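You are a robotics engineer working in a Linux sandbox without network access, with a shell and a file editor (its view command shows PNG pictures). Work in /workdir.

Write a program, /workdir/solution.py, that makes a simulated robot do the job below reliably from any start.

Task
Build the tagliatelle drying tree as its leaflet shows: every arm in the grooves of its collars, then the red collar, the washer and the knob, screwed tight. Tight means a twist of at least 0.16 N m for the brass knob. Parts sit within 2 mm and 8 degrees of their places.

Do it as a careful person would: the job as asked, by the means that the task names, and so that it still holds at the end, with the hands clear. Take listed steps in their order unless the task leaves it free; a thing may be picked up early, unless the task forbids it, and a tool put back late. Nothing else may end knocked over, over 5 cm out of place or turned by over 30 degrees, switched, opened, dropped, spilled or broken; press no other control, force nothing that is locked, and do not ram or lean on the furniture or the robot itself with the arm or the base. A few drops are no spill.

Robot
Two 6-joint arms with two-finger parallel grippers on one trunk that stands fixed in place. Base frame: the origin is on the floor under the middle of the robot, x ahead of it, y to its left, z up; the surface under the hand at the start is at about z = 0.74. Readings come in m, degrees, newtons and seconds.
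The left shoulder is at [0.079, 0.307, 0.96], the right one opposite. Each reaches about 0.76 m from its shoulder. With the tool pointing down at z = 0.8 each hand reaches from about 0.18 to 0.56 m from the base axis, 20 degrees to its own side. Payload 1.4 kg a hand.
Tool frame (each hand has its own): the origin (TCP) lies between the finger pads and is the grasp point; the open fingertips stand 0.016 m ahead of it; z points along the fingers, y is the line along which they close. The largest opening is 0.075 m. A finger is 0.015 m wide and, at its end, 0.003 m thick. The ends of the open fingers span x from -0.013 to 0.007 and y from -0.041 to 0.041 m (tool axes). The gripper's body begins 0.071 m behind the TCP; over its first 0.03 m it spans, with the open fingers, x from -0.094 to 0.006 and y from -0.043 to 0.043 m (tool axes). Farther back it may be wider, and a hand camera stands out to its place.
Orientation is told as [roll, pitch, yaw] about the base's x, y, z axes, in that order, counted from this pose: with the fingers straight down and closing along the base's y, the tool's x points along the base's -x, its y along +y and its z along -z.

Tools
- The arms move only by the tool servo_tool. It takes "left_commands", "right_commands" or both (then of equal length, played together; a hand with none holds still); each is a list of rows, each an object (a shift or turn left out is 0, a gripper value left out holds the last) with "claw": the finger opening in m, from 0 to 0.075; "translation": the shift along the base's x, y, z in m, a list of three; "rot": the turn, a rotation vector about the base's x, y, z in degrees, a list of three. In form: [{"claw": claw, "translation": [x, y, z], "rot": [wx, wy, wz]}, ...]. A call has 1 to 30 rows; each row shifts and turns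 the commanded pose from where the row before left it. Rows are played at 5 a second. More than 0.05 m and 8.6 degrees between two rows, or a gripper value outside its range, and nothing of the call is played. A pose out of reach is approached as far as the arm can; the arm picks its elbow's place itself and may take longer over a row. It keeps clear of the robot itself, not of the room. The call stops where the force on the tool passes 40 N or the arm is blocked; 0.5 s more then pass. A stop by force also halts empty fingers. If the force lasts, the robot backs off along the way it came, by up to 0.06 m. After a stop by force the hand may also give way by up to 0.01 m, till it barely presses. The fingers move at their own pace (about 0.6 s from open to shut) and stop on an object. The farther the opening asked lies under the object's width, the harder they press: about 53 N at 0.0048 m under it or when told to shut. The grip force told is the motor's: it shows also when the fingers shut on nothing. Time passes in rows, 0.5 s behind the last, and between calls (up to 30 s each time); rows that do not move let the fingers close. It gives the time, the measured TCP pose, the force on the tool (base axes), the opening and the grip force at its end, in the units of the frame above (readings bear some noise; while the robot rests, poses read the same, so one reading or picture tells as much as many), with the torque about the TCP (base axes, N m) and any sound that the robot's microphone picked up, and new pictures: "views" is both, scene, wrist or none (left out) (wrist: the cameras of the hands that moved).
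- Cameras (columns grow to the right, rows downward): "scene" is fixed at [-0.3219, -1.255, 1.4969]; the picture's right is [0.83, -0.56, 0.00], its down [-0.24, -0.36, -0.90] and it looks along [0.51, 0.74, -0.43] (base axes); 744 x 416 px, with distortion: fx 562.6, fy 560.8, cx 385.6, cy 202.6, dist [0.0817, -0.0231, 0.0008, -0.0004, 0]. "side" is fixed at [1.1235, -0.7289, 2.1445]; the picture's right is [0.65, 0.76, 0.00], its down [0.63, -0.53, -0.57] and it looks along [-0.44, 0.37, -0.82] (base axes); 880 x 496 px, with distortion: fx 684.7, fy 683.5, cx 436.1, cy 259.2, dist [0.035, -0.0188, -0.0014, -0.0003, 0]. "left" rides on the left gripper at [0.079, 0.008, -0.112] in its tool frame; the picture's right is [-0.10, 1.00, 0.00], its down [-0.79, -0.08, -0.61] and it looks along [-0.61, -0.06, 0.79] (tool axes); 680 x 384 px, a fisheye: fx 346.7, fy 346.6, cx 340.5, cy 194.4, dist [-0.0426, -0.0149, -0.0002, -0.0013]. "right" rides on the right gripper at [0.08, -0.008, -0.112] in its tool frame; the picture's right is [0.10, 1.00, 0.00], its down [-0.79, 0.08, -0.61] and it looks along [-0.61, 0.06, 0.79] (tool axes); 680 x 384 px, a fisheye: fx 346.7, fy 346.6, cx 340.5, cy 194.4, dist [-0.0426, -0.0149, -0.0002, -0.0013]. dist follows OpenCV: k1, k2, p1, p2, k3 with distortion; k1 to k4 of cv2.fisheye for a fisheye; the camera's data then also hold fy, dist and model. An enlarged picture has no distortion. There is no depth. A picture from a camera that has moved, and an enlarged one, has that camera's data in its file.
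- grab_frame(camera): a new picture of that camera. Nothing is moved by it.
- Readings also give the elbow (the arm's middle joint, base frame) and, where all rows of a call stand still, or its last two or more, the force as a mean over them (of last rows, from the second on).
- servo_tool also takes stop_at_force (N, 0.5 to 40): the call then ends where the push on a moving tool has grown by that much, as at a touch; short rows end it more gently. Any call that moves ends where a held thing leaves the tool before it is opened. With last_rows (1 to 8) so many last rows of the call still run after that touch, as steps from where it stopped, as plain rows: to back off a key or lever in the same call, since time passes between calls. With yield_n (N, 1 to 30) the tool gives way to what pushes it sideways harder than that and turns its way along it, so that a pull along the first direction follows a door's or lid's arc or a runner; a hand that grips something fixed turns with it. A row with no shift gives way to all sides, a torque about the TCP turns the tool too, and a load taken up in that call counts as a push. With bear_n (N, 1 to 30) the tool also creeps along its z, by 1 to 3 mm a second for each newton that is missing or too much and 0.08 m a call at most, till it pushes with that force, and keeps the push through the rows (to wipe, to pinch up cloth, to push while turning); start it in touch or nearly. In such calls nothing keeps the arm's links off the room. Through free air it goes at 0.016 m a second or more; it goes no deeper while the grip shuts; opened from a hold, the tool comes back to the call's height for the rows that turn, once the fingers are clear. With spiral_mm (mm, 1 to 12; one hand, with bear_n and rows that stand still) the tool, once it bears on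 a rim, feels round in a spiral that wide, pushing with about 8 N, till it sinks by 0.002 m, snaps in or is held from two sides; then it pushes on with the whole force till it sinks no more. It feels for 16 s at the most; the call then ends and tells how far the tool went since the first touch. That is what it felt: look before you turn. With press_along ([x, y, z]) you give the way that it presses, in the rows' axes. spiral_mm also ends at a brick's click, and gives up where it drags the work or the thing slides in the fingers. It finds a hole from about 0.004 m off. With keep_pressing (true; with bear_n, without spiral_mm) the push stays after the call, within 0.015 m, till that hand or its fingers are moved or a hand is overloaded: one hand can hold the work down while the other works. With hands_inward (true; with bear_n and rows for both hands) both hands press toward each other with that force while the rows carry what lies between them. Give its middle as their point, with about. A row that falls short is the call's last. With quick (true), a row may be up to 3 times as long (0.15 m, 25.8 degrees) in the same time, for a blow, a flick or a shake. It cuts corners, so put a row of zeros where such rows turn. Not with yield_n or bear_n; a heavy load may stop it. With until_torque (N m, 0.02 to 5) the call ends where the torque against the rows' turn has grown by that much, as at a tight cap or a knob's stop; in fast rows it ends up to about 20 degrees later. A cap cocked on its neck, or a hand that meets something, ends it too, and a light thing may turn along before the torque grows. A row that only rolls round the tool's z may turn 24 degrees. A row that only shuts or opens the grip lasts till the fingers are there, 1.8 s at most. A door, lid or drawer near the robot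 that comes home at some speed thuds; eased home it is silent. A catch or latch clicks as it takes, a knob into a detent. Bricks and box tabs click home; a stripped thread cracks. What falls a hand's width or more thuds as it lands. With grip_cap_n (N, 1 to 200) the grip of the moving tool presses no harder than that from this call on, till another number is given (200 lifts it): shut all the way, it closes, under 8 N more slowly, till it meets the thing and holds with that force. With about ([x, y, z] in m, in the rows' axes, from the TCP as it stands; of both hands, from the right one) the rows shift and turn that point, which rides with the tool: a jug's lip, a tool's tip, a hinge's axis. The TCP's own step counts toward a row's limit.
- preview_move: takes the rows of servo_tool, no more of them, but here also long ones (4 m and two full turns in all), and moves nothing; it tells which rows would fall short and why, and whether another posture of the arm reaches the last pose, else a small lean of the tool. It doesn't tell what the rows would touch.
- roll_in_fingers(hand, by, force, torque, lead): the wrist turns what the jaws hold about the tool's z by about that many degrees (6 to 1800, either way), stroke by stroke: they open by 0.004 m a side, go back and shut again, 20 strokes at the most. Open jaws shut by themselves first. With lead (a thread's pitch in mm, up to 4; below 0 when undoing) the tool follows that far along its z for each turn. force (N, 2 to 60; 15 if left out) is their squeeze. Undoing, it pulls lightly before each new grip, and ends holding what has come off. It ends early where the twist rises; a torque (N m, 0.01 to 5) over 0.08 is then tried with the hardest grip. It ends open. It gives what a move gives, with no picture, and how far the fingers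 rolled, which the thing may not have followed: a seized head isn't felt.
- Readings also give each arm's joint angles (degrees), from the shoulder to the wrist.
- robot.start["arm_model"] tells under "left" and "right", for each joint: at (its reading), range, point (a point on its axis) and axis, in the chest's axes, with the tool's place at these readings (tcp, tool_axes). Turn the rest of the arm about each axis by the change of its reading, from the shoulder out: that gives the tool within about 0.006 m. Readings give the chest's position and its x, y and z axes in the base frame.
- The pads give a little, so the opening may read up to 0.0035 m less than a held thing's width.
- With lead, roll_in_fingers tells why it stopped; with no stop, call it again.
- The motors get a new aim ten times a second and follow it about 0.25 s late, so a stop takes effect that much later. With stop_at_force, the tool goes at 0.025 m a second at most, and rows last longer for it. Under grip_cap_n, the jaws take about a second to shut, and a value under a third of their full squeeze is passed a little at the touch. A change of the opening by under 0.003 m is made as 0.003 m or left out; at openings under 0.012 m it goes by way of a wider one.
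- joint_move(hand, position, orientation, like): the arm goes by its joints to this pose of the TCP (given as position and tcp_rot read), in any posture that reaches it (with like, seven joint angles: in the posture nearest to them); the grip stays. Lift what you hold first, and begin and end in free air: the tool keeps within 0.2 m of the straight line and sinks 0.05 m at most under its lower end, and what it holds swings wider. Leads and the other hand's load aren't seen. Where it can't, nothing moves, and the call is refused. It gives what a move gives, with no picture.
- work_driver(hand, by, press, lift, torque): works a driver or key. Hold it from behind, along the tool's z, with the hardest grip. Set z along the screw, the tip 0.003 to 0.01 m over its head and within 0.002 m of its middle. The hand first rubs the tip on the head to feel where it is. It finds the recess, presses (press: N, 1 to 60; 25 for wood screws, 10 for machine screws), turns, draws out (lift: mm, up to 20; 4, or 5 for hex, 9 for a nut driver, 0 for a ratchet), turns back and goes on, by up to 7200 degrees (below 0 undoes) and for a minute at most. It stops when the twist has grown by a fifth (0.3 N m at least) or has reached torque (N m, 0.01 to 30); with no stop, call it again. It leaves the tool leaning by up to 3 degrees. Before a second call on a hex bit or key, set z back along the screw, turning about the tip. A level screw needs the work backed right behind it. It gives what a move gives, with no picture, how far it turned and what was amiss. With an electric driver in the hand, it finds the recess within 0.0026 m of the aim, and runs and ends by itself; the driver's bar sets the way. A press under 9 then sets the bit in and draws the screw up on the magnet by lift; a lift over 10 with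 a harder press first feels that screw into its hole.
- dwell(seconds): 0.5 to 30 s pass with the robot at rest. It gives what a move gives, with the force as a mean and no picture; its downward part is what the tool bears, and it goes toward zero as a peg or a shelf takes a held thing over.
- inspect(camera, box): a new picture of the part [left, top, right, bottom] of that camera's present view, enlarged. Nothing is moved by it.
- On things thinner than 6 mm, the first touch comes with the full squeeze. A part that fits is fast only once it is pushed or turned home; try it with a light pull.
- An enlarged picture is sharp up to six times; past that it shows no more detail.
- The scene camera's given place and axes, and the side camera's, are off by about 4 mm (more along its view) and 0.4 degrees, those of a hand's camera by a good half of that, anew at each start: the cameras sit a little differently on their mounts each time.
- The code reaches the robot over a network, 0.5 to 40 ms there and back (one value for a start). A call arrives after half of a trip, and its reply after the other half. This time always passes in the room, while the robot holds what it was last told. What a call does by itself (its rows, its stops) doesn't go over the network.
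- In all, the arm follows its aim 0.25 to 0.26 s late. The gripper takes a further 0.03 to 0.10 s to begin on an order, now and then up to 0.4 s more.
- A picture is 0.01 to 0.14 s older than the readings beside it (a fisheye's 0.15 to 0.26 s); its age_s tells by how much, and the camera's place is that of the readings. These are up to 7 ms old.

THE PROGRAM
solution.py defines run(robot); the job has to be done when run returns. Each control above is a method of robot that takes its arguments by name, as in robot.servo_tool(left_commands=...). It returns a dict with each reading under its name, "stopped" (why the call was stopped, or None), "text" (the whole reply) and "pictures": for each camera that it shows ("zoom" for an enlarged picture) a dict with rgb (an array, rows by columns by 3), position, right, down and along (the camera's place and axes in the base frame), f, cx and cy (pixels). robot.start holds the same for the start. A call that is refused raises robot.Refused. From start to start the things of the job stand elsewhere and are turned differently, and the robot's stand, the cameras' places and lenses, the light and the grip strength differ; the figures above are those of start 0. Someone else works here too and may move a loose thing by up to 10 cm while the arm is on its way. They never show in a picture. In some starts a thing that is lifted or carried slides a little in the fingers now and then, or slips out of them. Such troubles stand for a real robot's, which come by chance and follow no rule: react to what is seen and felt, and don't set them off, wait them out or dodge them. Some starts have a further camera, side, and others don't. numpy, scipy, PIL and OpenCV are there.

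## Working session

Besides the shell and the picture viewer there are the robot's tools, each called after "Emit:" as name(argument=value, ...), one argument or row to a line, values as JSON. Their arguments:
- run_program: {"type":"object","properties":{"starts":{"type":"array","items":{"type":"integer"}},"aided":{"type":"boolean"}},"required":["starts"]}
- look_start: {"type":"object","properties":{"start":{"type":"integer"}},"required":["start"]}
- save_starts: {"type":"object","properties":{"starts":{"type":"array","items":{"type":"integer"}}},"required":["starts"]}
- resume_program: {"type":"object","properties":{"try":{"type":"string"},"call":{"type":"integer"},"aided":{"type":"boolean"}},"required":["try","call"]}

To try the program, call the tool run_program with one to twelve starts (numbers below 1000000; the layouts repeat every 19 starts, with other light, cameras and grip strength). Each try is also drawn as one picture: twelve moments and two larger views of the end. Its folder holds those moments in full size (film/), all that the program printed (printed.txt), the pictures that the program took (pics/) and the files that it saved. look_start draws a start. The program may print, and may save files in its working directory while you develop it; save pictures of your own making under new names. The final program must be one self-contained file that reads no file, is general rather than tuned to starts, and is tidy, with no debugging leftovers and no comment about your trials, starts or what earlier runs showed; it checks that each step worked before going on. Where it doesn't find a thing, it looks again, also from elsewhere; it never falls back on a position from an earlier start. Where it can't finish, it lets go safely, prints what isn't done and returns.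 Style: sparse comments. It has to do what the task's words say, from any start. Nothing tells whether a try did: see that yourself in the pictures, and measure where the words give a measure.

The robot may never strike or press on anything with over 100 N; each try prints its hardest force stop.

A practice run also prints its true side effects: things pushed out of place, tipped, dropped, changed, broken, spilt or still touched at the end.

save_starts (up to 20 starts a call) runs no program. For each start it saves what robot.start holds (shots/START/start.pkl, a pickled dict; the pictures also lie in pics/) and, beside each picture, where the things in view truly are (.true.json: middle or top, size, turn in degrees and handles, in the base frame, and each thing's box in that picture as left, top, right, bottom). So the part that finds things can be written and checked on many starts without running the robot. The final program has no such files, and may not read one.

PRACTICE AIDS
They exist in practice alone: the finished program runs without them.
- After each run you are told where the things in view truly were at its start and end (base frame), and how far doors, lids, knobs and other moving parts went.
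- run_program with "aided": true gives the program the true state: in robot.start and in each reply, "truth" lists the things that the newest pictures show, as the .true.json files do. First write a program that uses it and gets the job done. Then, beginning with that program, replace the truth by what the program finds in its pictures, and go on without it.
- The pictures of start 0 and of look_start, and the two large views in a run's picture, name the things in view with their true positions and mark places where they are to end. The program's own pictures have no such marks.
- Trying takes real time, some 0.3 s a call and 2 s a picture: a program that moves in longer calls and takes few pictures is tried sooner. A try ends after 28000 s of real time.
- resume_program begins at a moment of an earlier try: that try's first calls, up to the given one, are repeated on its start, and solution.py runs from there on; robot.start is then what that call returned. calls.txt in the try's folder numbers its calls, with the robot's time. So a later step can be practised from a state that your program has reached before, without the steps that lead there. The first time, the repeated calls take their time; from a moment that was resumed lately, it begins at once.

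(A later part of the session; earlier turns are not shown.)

```bash
cd /workdir; cat src/60_job.py
```

```text
# ---------------------------------------------------------------- the job

def around(place, radius, low, high):
    return place + np.vstack([ring(radius, low), ring(radius, high)])


def grip_pose(kind, place, heading, lean, back=0.0, up=0.0):
    return pose(apply(upright(place, heading), kind.grip + [-back, 0, up]), tool_axes(heading, lean))


def heading_of(tool):
    return bearing(tool[:3, 1]) - np.pi / 2


def backed_off(tool, back=15 * MM, up=35 * MM):
    return shifted(tool, UP * up - flat(heading_of(tool)) * back)


class Job:
    def __init__(self, robot):
        self.left, self.right = Hand(robot, "left"), Hand(robot, "right")
        self.tree = None
        self.loose = {self.left: [], self.right: []}
        self.tray = np.zeros((0, 3))

    def obstacles(self, without=None):
        clouds = [apply(T, kind.cloud) for parts in self.loose.values() for kind, T in parts
                  if without is None or length(T[:2, 3] - without[:2, 3]) > 15 * MM]
        return np.vstack([self.tree.cloud(), self.tray, *clouds])

    def park(self, hand, claw=0.075):
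        side = np.sign(hand.shoulder[1])
        rest = pose([0.37, side * 0.36, 0.99], tool_axes(-side * 5 * DEG, 5 * DEG))
        if length(gap(rest, hand.tool)) > 0.04:
            hand.travel(rest, self.obstacles(), claw)
        hand.regain_aim()

    # ------------------------------------------------------------ getting ready

    def calibrate(self, hand):
        side = np.sign(hand.shoulder[1])
        fingers = []

        def look():
            view = hand.look()
            (shape, tool), view.blockers = view.blockers[0], []
            seen = fit(view, shape, tool, spread(3, 0.25, 0.25))
            if seen.support > 0.45:
                fingers.append(gap(inverse(seen.T) @ view.camera, mount))
                hand.mount = nudged(mount, np.median(fingers, 0))
            view.camera, view.blockers = tool @ hand.mount, [(shape, tool)]
            return view

        mount = hand.mount
        for heading, lean in ((30, 27), (10, 35), (50, 20), (30, 45)):
            hand.move(pose([0.3, side * 0.17, 1.0], tool_axes(-side * heading * DEG, lean * DEG)), rest=3, claw=0.075)
            view = look()
            seen = find_foot(view)
            if seen:
                break
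        else:
            raise Trouble("the foot of the tree was not found")
        calibration = Calibration(hand, seen.T[:3, 3])
        calibration.add(view, seen)
        views = [view]
        for swing, back, height, lean in ((0, 150, 190, 20), (35, 110, 160, 35), (-35, 110, 160, 35), (0, 180, 110, 25),
                                          (-30, 70, 240, 35), (0, 50, 290, 40), (30, 70, 240, 35), (0, 80, 160, 50)):
            place = calibration.foot[:3, 3]
            heading = hand.radial(place) + swing * DEG
            target = hand.standpoint(place + (UP * height - flat(heading) * back) * MM, heading, lean * DEG, FOOT_CLOUD + place)
            if target is None:
                continue
            hand.travel(target, FOOT_CLOUD + place)
            view = look()
            seen = fit_widely(view, PLAIN_FOOT, *calibration.predict(view))
            seen = seen if seen.support > 0.55 else find_foot(view)
            if seen:
                snap('cal', view, [(PLAIN_FOOT, seen.T)])  # dev
                calibration.add(view, seen)
                views.append(view)
        if len(calibration.sightings) < 5:
            raise Trouble(f"the {hand.side} arm could not be calibrated on the foot")
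        say('calibrated', hand.side, calibration.foot[:2, 3] * 1e3, calibration.misfit(), '\n   fingers', np.std(fingers, 0)[:3] * 1e3, np.median(fingers, 0)[:3] * 1e3, 'wrist', np.degrees(hand.chain.error[8:11]), 'tool', hand.chain.error[17:20] * 1e3)  # dev
        for view in views:
            view.move_to(hand.chain.true(view.joints), hand.mount)
        return calibration.foot[:3, 3], views

    def better_place(self, views):
        """A free place for the foot at which both hands reach the rod's tip with room to turn."""
        grid, here = table_grid(5 * MM), self.tree.place
        free = length(grid - here) < FOOT_RADIUS + 8 * MM
        for view in views:
            _, red, _ = view.colours()
            at = view.pixels(grid)
            free |= (view.sample(red, at) < -0.09) & view.inside(at)
        free = cv2.medianBlur(free.astype(np.uint8), 5)
        room = cv2.distanceTransform(free, cv2.DIST_L2, 5) * 5 * MM
        cell = lambda points: tuple(np.moveaxis(np.rint((points - grid[0, 0]) / (5 * MM)).astype(int)[..., :2], -1, 0))
        passable = np.all([room[cell(here + (grid - here) * t)] > FOOT_RADIUS + 6 * MM * t for t in (0.3, 0.6, 1)], 0)
        beyond = sum(np.maximum(length((grid - hand.shoulder)[..., :2]) - reach, 0)
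                     for hand, reach in ((self.right, 0.525), (self.left, 0.57)))
        cost = length(grid - here) + 5 * beyond + 2 * np.maximum(0.115 - room, 0)
        cost[~passable] = np.inf
        cost[cell(here)] = 5 * beyond[cell(here)] - 0.06
        cv2.imwrite('dbg/room.png', np.dstack([free * 255, passable * 255, room * 1500]).clip(0, 255).astype(np.uint8))  # dev
        return grid[np.unravel_index(cost.argmin(), cost.shape)]

    def slide_foot(self, goal):
        hand, tree = self.right, self.tree
        radial = hand.radial(tree.place)
        heading = radial + np.clip(wrap(bearing(tree.place - goal) - radial), -20 * DEG, 20 * DEG)
        offset = UP * 50 * MM - flat(heading) * 6 * MM
        grip = pose(tree.place + offset, tool_axes(heading, 56 * DEG))
        hand.travel(backed_off(grip, 50 * MM, 25 * MM), self.obstacles(), 0.075)
        self.find_tree(hand)
        grip = pose(tree.place + offset, grip[:3, :3])
        hand.move(backed_off(grip, 0, 8 * MM), grip, speed=0.05, rest=2)
        hand.fingers(0, 200)
        say('foot grip', hand.opening, mmdeg(gap(hand.tool, grip)))  # dev
        end, aim = shifted(grip, goal - tree.place), grip
        for _ in range(10):
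            miss = (end - hand.tool)[:3, 3] * [1, 1, 0]
            if length(miss) < 8 * MM or hand.opening < 0.02:
                break
            poses = [shifted(aim, miss * min(1, 0.035 / length(miss)) * share) for share in np.linspace(0, 1, 7)[1:]]
            hand.follow(hand.path(poses), rest=1, free=False)
            aim = poses[-1]
            say('drag', mmdeg(gap(hand.tool, end)), hand.force, hand.opening)  # dev
        hand.relax()
        tree.place = tree.place + (hand.tool - grip)[:3, 3] * [1, 1, 0]
        hand.fingers(0.075)
        hand.move(backed_off(hand.tool, 0, 10 * MM), backed_off(hand.tool, 70 * MM, 50 * MM), speed=0.08, rest=2)
        self.find_tree(hand, 6)

    def find_tree(self, hand, shift=2):
        view = hand.look()
        seen = self.tree.sight(view, shift=shift)
        snap('tree', view, [(PLAIN_FOOT, seen.T)])  # dev
        say(f'tree {seen.support:.2f}', (seen.T[:3, 3] - self.tree.place) * 1e3, truth('foot'))  # dev
        if seen.support < 0.5:
            raise Trouble("the tree is not where it was")
        self.tree.place = np.r_[seen.T[:2, 3], TABLE]

    def find_groove(self, hand):
        tree, yaws = self.tree, []
        for swing in (-25, 25, 0, -45, 45):
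            heading = hand.radial(tree.place) + swing * DEG
            target = hand.standpoint(tree.seat + UP * 70 * MM - flat(heading) * 45 * MM, heading, 40 * DEG, tree.cloud())
            if target is None:
                continue
            hand.travel(target, self.obstacles())
            view = hand.look(around(tree.seat, 32 * MM, -25 * MM, 12 * MM))
            seen = fit_any_yaw(view, FOOT, tree.sight(view).T, jitter(view, tree.place, 0.5, 0.05) + spread(0.1, 0.02, 3))
            snap('groove', view, [(FOOT, seen.T)])  # dev
            say(f'groove {seen.support:.2f}', wrap(yaw_of(seen.T)) / DEG, truth('foot'))  # dev
            yaw = yaw_of(seen.T)
            close = [wrap(other - yaw) for other in yaws if abs(wrap(other - yaw)) < 2 * DEG]
            if close:
                tree.yaw = yaw + np.mean(close + [0])
                return
            yaws.append(yaw)
        raise Trouble("the groove of the foot could not be made out")

    def get_ready(self):
        left, right = self.left, self.right
        left.move(pose([0.3, 0.4, 0.99], tool_axes(0, 10 * DEG)))
        place, views = self.calibrate(right)
        self.tree = Tree(place)
        goal = self.better_place(views)
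        say('foot to', goal, 'from', place)  # dev
        if length(goal - place) > 10 * MM:
            self.slide_foot(goal)
        self.park(right)
        place, _ = self.calibrate(left)
        left.chain.error[:3] += self.tree.place - place
        self.find_groove(left)

    # ------------------------------------------------------------ picking

    def plan_grasp(self, hand, kind, T):
        """The tool pose and opening that leave most room and least turning on the rod."""
        tree, place, obstacles = self.tree, T[:3, 3], self.obstacles(T)
        radial, ahead = hand.radial(place), hand.radial(tree.place)
        headings = radial + np.arange(-90, 91, 10) * DEG
        changes = [(0, 0, 0.022), (0, 0, 0.01), (5 * MM, 0, 0.01), (5 * MM, 4 * MM, 0.01), (0, 7 * MM, 0.01)]
        if kind is ARM:
            headings, changes = [radial + wrap(yaw_of(T) - radial)], [(0, 0, 0.018), (0, 0, 0.01)]
        options = []
        for heading, lean, (rank, change) in product(headings, (42, 46, 50, 36), enumerate(changes)):
            cost = abs(lean - 42) / 10 + rank / 2 + abs(heading - radial) / 2
            if kind in (COLLAR, RED):
                cost += max(abs(wrap(heading + tree.wanted() - yaw_of(T) - ahead)) - 25 * DEG, 0) * 4
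            options.append((cost, heading, lean * DEG, *change))
        best = (np.inf, None, None)
        for cost, heading, lean, back, up, spare in sorted(options):
            if cost >= best[0]:
                break
            tool = grip_pose(kind, place, heading, lean, back, up)
            on_top = grip_pose(kind, tree.tip + UP * 20 * MM, ahead, lean, back, up)
            if not all(map(hand.reaches, (tool, backed_off(tool), on_top))):
                continue
            q, opening = hand.chain.solve(tool), kind.width + spare
            room = min(hand.clearance(backed_off(tool, 0, rise), obstacles, opening, q) for rise in (0, 0.015, 0.03))
            cost += 600 * max(4 * MM - room, 0) + 1200 * max(1 * MM - room, 0)
            if cost < best[0]:
                best = (cost, tool, opening)
                note = (cost, (heading - radial) / DEG, lean / DEG, back, up, opening, room * 1e3)  # dev
        say('grasp', np.array(note))  # dev
        return best[1:]

    def feel_load(self, hand, view, loose=1.0):
        """Measures how the held part sits in the fingers."""
        kind, held = hand.load
        tool = hand.tool
        T, frame = tool @ held, np.kron(np.eye(2), turn(UP * heading_of(tool)))
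        L = lever(T[:3, 3] - tool[:3, 3]) @ frame
        sigma = np.r_[np.array([1.5, 0.5, 1.5]) * MM, np.array([1, 2, 0.7 if kind is ARM else 2]) * DEG] * loose
        seen = fit_widely(view, kind.shape, T, L @ np.diag(sigma ** 2) @ L.T, good=0.6, tries=4)
        say(f'load {seen.support:.2f}', mmdeg(frame.T @ gap(seen.T, T)), f'tilt {tilt_of(seen.T) / DEG:.1f} open {hand.opening:.4f}')  # dev
        if seen.support > 0.4:
            hand.load = (kind, inverse(tool) @ seen.T)
        return seen

    def look_at_load(self, hand, *points):
        kind, held = hand.load
        return hand.look(np.vstack([apply(hand.tool @ held, kind.cloud * 1.25), *points]))

    def pick(self, hand, kind, T):
        tool, opening = self.plan_grasp(hand, kind, T)
        if tool is None:
            return False
        hand.travel(backed_off(tool), self.obstacles(), opening)
        view = hand.look(apply(T, kind.cloud * 1.5))
        seen = fit_widely(view, kind.shape, T, spread(3, 0.5, 3, 2), good=0.6, tries=4)
        snap('close', view, [(kind.shape, seen.T)])  # dev
        say(f'close {seen.support:.2f}', mmdeg(gap(seen.T, T)))  # dev
        if seen.support < 0.4:
            return False
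        twist = wrap(yaw_of(seen.T) - yaw_of(T)) * (kind is ARM)
        tool = upright(seen.T[:3, 3], twist) @ shifted(tool, -T[:3, 3])
        hand.move(backed_off(tool, 0, 18 * MM), tool, speed=0.04, rest=2)
        hand.settle(tool, 1.5 * MM, 1.5 * DEG, 2)
        hand.fingers(0, kind.squeeze)
        say('gripped', hand.opening, mmdeg(gap(hand.tool, tool)))  # dev
        if abs(hand.opening - kind.width) > 4 * MM:
            hand.fingers(opening)
            hand.move(backed_off(tool, 0, 30 * MM), speed=0.08)
            return False
        held = inverse(hand.tool) @ seen.T
        held[1, 3] = 0
        hand.load = (kind, held)
        self.loose[hand] = [(other, S) for other, S in self.loose[hand] if length(S[:2, 3] - T[:2, 3]) > 15 * MM]
        hand.move(backed_off(tool, 0, 25 * MM), speed=0.06, rest=2)
        view = self.look_at_load(hand)
        seen = self.feel_load(hand, view, 1.5)
        snap('load', view, [(kind.shape, seen.T)])  # dev
        return True

    # ------------------------------------------------------------ stacking

    def holding(self, hand, place, yaw):
        return upright(place, yaw) @ inverse(hand.load[1])

    def nearest_yaw(self, hand, place, wanted, swing=np.pi):
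        """The turn of the held part nearest to the wanted one that the hand can give it at a place."""
        middle = yaw_of(hand.tool @ hand.load[1]) - heading_of(hand.tool) + hand.radial(place)
        for away in np.linspace(np.clip(wrap(wanted - middle), -swing, swing), 0, 19):
            if hand.reaches(self.holding(hand, place, middle + away)):
                return middle + away
        raise Trouble(f"the {hand.side} hand cannot reach the rod")

    def thread(self, hand):
        """Lines the held part's hole up over the rod's tip and lowers it by the shoulder alone."""
        tree, kind = self.tree, hand.load[0]
        yaw = self.nearest_yaw(hand, tree.tip + UP * 20 * MM, tree.wanted(), 20 * DEG)
        hand.travel(self.holding(hand, tree.tip + UP * 20 * MM, yaw), self.obstacles())
        tip = tree.tip
        for attempt in range(4):
            q = hand.path([self.holding(hand, tip - UP * 2 * MM, yaw)])[0]
            reach = length((tip - hand.shoulder)[:2])
            hand.follow(np.linspace(hand.joints, q - [0, 16 * MM / reach, 0, 0, 0, 0], 7)[1:], rest=3)
            for _ in range(5):
                view = self.look_at_load(hand, around(tip, 30 * MM, -0.17, 0))
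                part = self.feel_load(hand, view)
                trunk = tree.sight(view, [(kind.shape, part.T)])
                tip = apply(trunk.T, UP * ROD_TIP)
                snap('hover', view, [(kind.shape, part.T), (PLAIN_FOOT, trunk.T)])  # dev
                step = hand.offset(hand.load[1][:3, 3], tip)
                say(f'rod {trunk.support:.2f}', (tip - tree.tip) * 1e3, 'step', np.degrees(step))  # dev
                off = np.abs(step) * [0, 0, 0, 1, 1, 0] > (0.25 if kind in (COLLAR, RED) else 0.16) * DEG
                if not off.any():
                    break
                hand.nudge(step, off)
            hand.lower_shoulder(step[1] + 7 * MM / reach)
            view = self.look_at_load(hand, around(tip, 30 * MM, -0.17, 0))
            part = self.feel_load(hand, view)
            trunk = tree.sight(view, [(kind.shape, part.T)])
            snap('threaded', view, [(kind.shape, part.T), (PLAIN_FOOT, trunk.T)])  # dev
            miss = part.T[:3, 3] - apply(trunk.T, UP * ROD_TIP)
            say('threaded?', miss * 1e3, hand.force)  # dev
            if miss[2] < -3 * MM and length(miss[:2]) < 3 * MM:
                return True
            hand.lower_shoulder(-20 * MM / reach)
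        return False

    def glide(self, hand, *stations, speed=0.05):
        """Takes the held part along and round the rod, through pairs of height and yaw."""
        T = hand.tool @ hand.load[1]
        now, poses = np.array([T[2, 3], stations[0][1] - wrap(stations[0][1] - yaw_of(T), 2 * np.pi)]), []
        for station in np.array(stations):
            count = int(length((station - now) * [1, 0.1]) / (0.2 * speed)) + 1
            poses += [self.holding(hand, [*self.tree.place[:2], z], yaw) for z, yaw in np.linspace(now, station, count + 1)[1:]]
            now = station
        hand.follow(hand.path(poses), rest=2, free=False)
        say('glide', mmdeg(gap(hand.tool @ hand.load[1], poses[-1] @ hand.load[1])), hand.force)  # dev

    def lean_back(self, hand):
        """Pivots the fingers on a collar that the rod holds upright, so that the rod passes the gripper's body."""
        kind, held = hand.load
        T = hand.tool @ held
        axis, middle = hand.tool[:3, 1], pose(apply(T, [0, 0, 14 * MM]))
        pivoted = lambda angle: middle @ pose(axes=turn(-axis * angle)) @ inverse(middle) @ start
        start, angle = hand.tool, STEEP - np.arccos(-held[2, 2])
        hand.fingers(0, 5)
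        hand.follow(hand.path(map(pivoted, [*np.linspace(0, angle + 3 * DEG, 8)[1:], angle + 3 * DEG, angle])), rest=2, free=False)
        hand.fingers(0, kind.squeeze)
        hand.load = (kind, inverse(hand.tool) @ T)
        say('pivot', mmdeg(gap(hand.tool, pivoted(angle))), hand.force, hand.opening)  # dev
        view = self.look_at_load(hand)
        seen = self.feel_load(hand, view, 1.5)
        snap('pivot', view, [(kind.shape, seen.T)])  # dev

    def lower(self, hand):
        """Turns the held part toward its groove, lowers it and lets go. Returns its expected pose."""
        tree, kind = self.tree, hand.load[0]
        seat, wanted = tree.seat, tree.wanted()
        if kind is COLLAR and tree.level < 4 and np.arccos(-hand.load[1][2, 2]) < STEEP - 3 * DEG:
            self.glide(hand, (tree.tip[2] - 70 * MM, yaw_of(hand.tool @ hand.load[1])))
            self.lean_back(hand)
        now = yaw_of(hand.tool @ hand.load[1])
        if kind is WASHER:
            self.glide(hand, (seat[2] + 6 * MM, now), speed=0.025)
            return self.let_go(hand)
        pause = seat + UP * 9 * MM
        yaw = self.nearest_yaw(hand, pause, wanted)
        self.glide(hand, (pause[2], yaw - wrap(yaw - now, 2 * np.pi)), (pause[2], yaw))
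        fits = abs(wrap(yaw - wanted)) < 0.1 * DEG
        if fits:
            view = self.look_at_load(hand, around(seat, 60 * MM, -30 * MM, 0))
            part = self.feel_load(hand, view)
            yaw += self.yaw_bias(view, [(kind.shape, part.T)])
            self.twist_to(hand, yaw)
        self.glide(hand, (seat[2] + GROOVE_DEPTH * (not fits) - 0.5 * MM, yaw), speed=0.02)
        return self.let_go(hand)

    def grip_on_rod(self, hand, kind, T, heading, lean):
        tool = grip_pose(kind, T[:3, 3], heading, lean)
        hand.travel(backed_off(tool, 25 * MM, 20 * MM), self.obstacles(), kind.width + 0.02)
        view = hand.look(around(T[:3, 3], 60 * MM, -40 * MM, 35 * MM))
        shift = (apply(self.tree.sight(view, [(kind.shape, T)]).T, T[:3, 3] - self.tree.place) - T[:3, 3])
        hand.move(backed_off(shifted(tool, shift), 0, 8 * MM), shifted(tool, shift), speed=0.04, rest=2)
        hand.fingers(0, kind.squeeze)
        say('regrip', shift * 1e3, hand.opening, mmdeg(gap(hand.tool, shifted(tool, shift))))  # dev
        hand.load = (kind, inverse(hand.tool) @ shifted(T, shift))

    def reseat(self, kind, T):
        """Takes the newest part again with the hand that can turn it farthest toward its groove."""
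        tree, options = self.tree, []
        twist = wrap(tree.wanted() - yaw_of(T))
        lean = STEEP if kind is COLLAR and tree.level < 4 else 45 * DEG
        for hand in (self.left, self.right) if kind is ARM else (self.right,):
            radial = hand.radial(tree.place)
            heading = radial + (wrap(yaw_of(T) - radial) if kind is ARM else np.clip(-twist / 2, -0.6, 0.6))
            reaches = lambda angle: hand.reaches(grip_pose(kind, T[:3, 3] + UP * 10 * MM, heading + angle, lean))
            if reaches(0):
                left_over = min(abs(twist - angle) for angle in np.linspace(0, twist, 12) if reaches(angle))
                options.append((left_over + 0.01 * abs(wrap(heading + twist - radial)), heading, hand))
        if not options:
            raise Trouble(f"the {kind.name} cannot be reached on the rod")
        _, heading, hand = min(options, key=lambda option: option[0])
        other = self.left if hand is self.right else self.right
        self.park(other)
        self.grip_on_rod(hand, kind, T, heading, lean)
        return hand

    def yaw_bias(self, view, others):
        """How much the top arm seems turned, in this view, from what is known of it."""
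        arms = [T for kind, T in self.tree.parts() if kind is ARM]
        if not arms:
            return 0.0
        others = [(shape, T) for shape, T in self.tree.shapes() + others if not np.allclose(T, arms[-1])]
        seen = fit(view, ARM.shape, arms[-1], spread(1.5, 0.5, 1.5), others)
        snap('bias', view, [(ARM.shape, seen.T), others[-1]])  # dev
        say(f'bias {seen.support:.2f} {seen.count}', mmdeg(gap(seen.T, arms[-1])))  # dev
        return gap(seen.T, arms[-1])[5] * (seen.support > 0.4)

    def twist_to(self, hand, yaw):
        for _ in range(4):
            T = hand.tool @ hand.load[1]
            if abs(wrap(yaw - yaw_of(T))) < 0.4 * DEG:
                break
            self.glide(hand, (T[2, 3], yaw))

    def let_go(self, hand):
        kind, T = hand.load[0], hand.tool @ hand.load[1]
        hand.relax()
        hand.fingers(kind.width + 0.02)
        hand.load = None
        hand.move(backed_off(hand.tool, 20 * MM, 20 * MM), speed=0.08, rest=2)
        return upright(self.tree.seat, yaw_of(T))

    def inspect_top(self, hand, kind, T):
        """The newest part's height above its seat and its turn."""
        tree = self.tree
        view = hand.look(around(tree.seat, 0.08 if kind is ARM else 0.05, -0.04, 0.035))
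        trunk = tree.sight(view, [(kind.shape, T)])
        guess = trunk.T @ shifted(T, UP * 1.5 * MM - tree.place)
        others = [(shape, trunk.T @ shifted(S, -tree.place)) for shape, S in tree.shapes()]
        seen = fit_widely(view, kind.shape, guess, spread(0.4, 0.7, 2.5, 2), others, good=0.6, tries=4)
        snap('top', view, [(kind.shape, seen.T), (PLAIN_FOOT, trunk.T)])  # dev
        above = (inverse(trunk.T) @ seen.T)[2, 3] - tree.height(tree.level)
        yaw = yaw_of(seen.T) - self.yaw_bias(view, [(kind.shape, seen.T)])
        say(f'top {seen.support:.2f} trunk {trunk.support:.2f} above {above * 1e3:.2f} yaw {wrap(yaw) / DEG:.1f} wanted {wrap(tree.wanted()) / DEG:.1f}', mmdeg(gap(seen.T, guess)), [t for t in truth() if t[2] > .8])  # dev
        return above, yaw

    def stroke(self, hand, place, start, end, lean, step=5, **options):
        headings = np.linspace(start, end, int(abs(end - start) / (step * DEG)) + 2)[1:]
        poses = [grip_pose(KNOB, place, heading, lean) for heading in headings]
        reply = hand.follow(hand.path(poses), free=False, **options)
        return reply, gap(hand.tool, poses[-1])
```

```bash
cd /workdir; cat w/mk.sh w/dev.py w/x3.py w/lib.py w/mont.py
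```

```text
#!/bin/bash
cd /workdir; : > solution.py
for f in src/[0-8]*.py w/dev.py "$@"; do cat $f >> solution.py; printf '\n\n' >> solution.py; done
python3 -m py_compile solution.py
import pickle,time,os,traceback
np.set_printoptions(precision=2,suppress=True,linewidth=200)
class Spy:
    def __init__(s,robot): s.r=robot;s.start=robot.start;s.Refused=robot.Refused;s.n=0;s.last=robot.start;s.truth=robot.start.get('truth');s.log=[]
    def __getattr__(s,name):
        f=getattr(s.r,name)
        def g(**k):
            r=f(**k);s.n+=1
            if 'left_position' in r: s.last=r
            if r.get('truth'): s.truth=r['truth']
            s.log.append((s.n,name,k,{a:b for a,b in r.items() if a not in('pictures',)}))
            if r.get('stopped'): print('  [stop',s.n,r['stopped'],']')
            for line in r['text'].split('\n'):
                if 'sound' in line or 'hear' in line or 'micro' in line: print('  [',s.n,line,']')
            return r
        return g
def draw(view,items,crop=None,size=680,others=()):
    im=view.rgb[:,:,::-1].copy(); pts=[]
    for shape,T in items: pts.append(view.contour(shape,T,others,500)[0])
    for p,col in zip(pts,[(255,255,0),(0,255,255),(255,0,255),(0,255,0)]*9):
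        for x in p: cv2.circle(im,(int(x[0]*16),int(x[1]*16)),11,col,-1,cv2.LINE_AA,4)
    return im
SPY=[None];TREE=[]
def snap(name,view,items,others=()):
    os.makedirs('dbg',exist_ok=True);cv2.imwrite(f'dbg/{SPY[0].n:04d}_{name}.jpg',draw(view,items,others=others))
    os.makedirs('views',exist_ok=True);pickle.dump(dict(jpg=cv2.imencode('.jpg',view.rgb,[cv2.IMWRITE_JPEG_QUALITY,97,cv2.IMWRITE_JPEG_SAMPLING_FACTOR,cv2.IMWRITE_JPEG_SAMPLING_FACTOR_444])[1],focal=view.focal,centre=view.centre,camera=view.camera,tool=view.blockers[0][1],opening=view.opening,poses=[T for _,T in items],truth=SPY[0].truth,tree=TREE and dict(TREE[-1].__dict__)),open(f'views/{SPY[0].n:04d}_{name}.pkl','wb'))
def say(*a): print(SPY[0].n,f"{SPY[0].last['time_s']:.0f}s",*a)
def mmdeg(g): return np.r_[g[:3]*1e3,np.degrees(g[3:])].round(2)
def truth(name=None):
    return [(t['name'].split()[0],t['centre'],t['foot_top_z'][0],t['yaw'],t['tilt']) for t in SPY[0].truth or [] if name is None or name in t['name']]
def checkpoint(job,name):
    rs=[h.robot for h in(job.left,job.right)]
    for h in(job.left,job.right): h.robot=None
    d=dict(job.__dict__);
    def strip(h): 
        x={k:v for k,v in h.__dict__.items() if k not in('chain','lens')};x['chain']=h.chain.__dict__;x['lens']={k:v for k,v in h.lens.items() if k!='rgb'}
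        x['load']=h.load and (h.load[0].name,h.load[1]);return x
    d['left'],d['right']=strip(job.left),strip(job.right);d['tree']=job.tree.__dict__
    d['loose']={h.side:[(k.name,T) for k,T in v] for h,v in job.loose.items()}
    pickle.dump((SPY[0].n,d),open(f'cp_{name}.pkl','wb'));say('checkpoint',name)
    job.left.robot,job.right.robot=rs
def restore(robot,path):
    n,d=pickle.load(open(path,'rb'));SPY[0].n=n;K={k.name:k for k in STEPS}
    job=Job.__new__(Job);job.__dict__.update(d)
    for s in('left','right'):
        h=Hand.__new__(Hand);h.__dict__.update(d[s]);h.chain=Chain.__new__(Chain);h.chain.__dict__.update(d[s]['chain']);h.robot=robot
        h.load=h.load and (K[h.load[0]],h.load[1]);setattr(job,s,h)
    job.tree=Tree.__new__(Tree);job.tree.__dict__.update(d['tree']);TREE.append(job.tree)
    job.loose={getattr(job,s):[(K[k],T) for k,T in v] for s,v in d['loose'].items()}
    return job
def truth_parts(job,hand):
    job.park(hand);v=hand.look();snap('survey',v,[])
    K={'drying arm':ARM,'grooved collar':COLLAR,'red top collar':RED,'wide washer':WASHER,'brass knob':KNOB};out=[]
    r=SPY[0].grab_frame(camera=hand.side)
    for t in SPY[0].truth:
        if t['name'] in K and t['foot_top_z'][0]<.8:
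            k=K[t['name']];T=upright([*t['centre'][:2],t['foot_top_z'][0]],(t['yaw']-15*(k is COLLAR))*DEG)
            if (k is ARM)!=(hand.side=='left'): continue
            T[:2,3]+=job.off
            f=fit_widely(v,k.shape,T,spread(5,.3,2,1.5));say(k.name,f'{f.support:.2f}',mmdeg(gap(f.T,T)));out.append((k,f.T))
    job.loose[hand]=out
def step(job):
    kind=STEPS[job.tree.level];hand=job.left if kind is ARM else job.right
    truth_parts(job,hand)
    T=min((T for k,T in job.loose[hand] if k is kind),key=lambda T:length(T[:3,3]-job.tree.place))
    assert job.pick(hand,kind,T)
    checkpoint(job,f'picked{job.tree.level}')
    assert job.thread(hand)
    if kind is KNOB: checkpoint(job,'knob');return
    for _ in range(4):
        T=job.lower(hand)
        above,yaw=job.inspect_top(hand,kind,T)
        if kind is WASHER or above<1.5*MM and abs(wrap(yaw-job.tree.wanted()))<4*DEG: break
        hand=job.reseat(kind,upright(job.tree.seat+UP*3*MM*(above>1.5*MM),yaw))
    job.tree.yaws.append(yaw);job.park(hand)
    checkpoint(job,f'done{job.tree.level}')
def run(robot):
    robot=SPY[0]=Spy(robot)
    try:
        job=Job(robot);job.get_ready()
        job.off=job.tree.place[:2]-truth('foot')[0][1][:2]
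        checkpoint(job,'ready')
        for _ in range(14): step(job)
    finally: pickle.dump(robot.log,open('log.pkl','wb'))
import sys,glob,pickle,time; sys.path.insert(0,'/workdir/w')
from mont import mont
def use(*names):
    g=sys._getframe(1).f_globals
    for f in sorted(glob.glob('/workdir/src/*.py')):
        if not names or f.split('/')[-1][:2] in names: exec(compile(open(f).read(),f,'exec'),g)
import numpy as np, cv2
np.set_printoptions(precision=4,suppress=True,linewidth=200)
def draw(view,items,crop=None,size=500,img=None,others=()):
    im=(view.rgb[:,:,::-1] if img is None else img).copy(); pts=[]
    for shape,T in items:
        pts.append(view.contour(shape,T,others,600)[0])
    allp=np.vstack(pts); o=np.zeros(2); s=size/im.shape[0]
    if crop and len(allp):
        c=(allp.max(0)+allp.min(0))/2;h=(allp.max(0)-allp.min(0)).max()/2*1.15+5;o=c-h;s=size/2/h
    im=cv2.warpAffine(im,np.array([[s,0,-o[0]*s],[0,s,-o[1]*s]]),(size,size),flags=cv2.INTER_CUBIC)
    for p,col in zip(pts,[(255,255,0),(0,255,255),(255,0,255),(0,255,0)]*9):
        for x in (p-o)*s: cv2.circle(im,(int(x[0]*16),int(x[1]*16)),10,col,-1,cv2.LINE_AA,4)
    return im
import sys,cv2,numpy as np
def mont(files,out,cols=2,scale=1.0,labels=None):
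    ims=[]
    for i,f in enumerate(files):
        im=cv2.imread(f) if isinstance(f,str) else f.copy()
        if im is None: im=np.zeros((100,100,3),np.uint8)
        im=cv2.resize(im,None,fx=scale,fy=scale,interpolation=cv2.INTER_AREA if scale<1 else cv2.INTER_CUBIC)
        lab=labels[i] if labels else (f[-32:] if isinstance(f,str) else str(i))
        cv2.putText(im,lab,(4,14),0,0.45,(0,0,0),3);cv2.putText(im,lab,(4,14),0,0.45,(0,255,255),1)
        ims.append(im)
    h=max(i.shape[0] for i in ims);w=max(i.shape[1] for i in ims)
    rows=(len(ims)+cols-1)//cols
    M=np.zeros((rows*h,cols*w,3),np.uint8)
    for k,im in enumerate(ims):
        M[k//cols*h:k//cols*h+im.shape[0],k%cols*w:k%cols*w+im.shape[1]]=im
    cv2.imwrite(out,M)
if __name__=='__main__':
    mont(sys.argv[4:],sys.argv[1],int(sys.argv[2]),float(sys.argv[3]))
```

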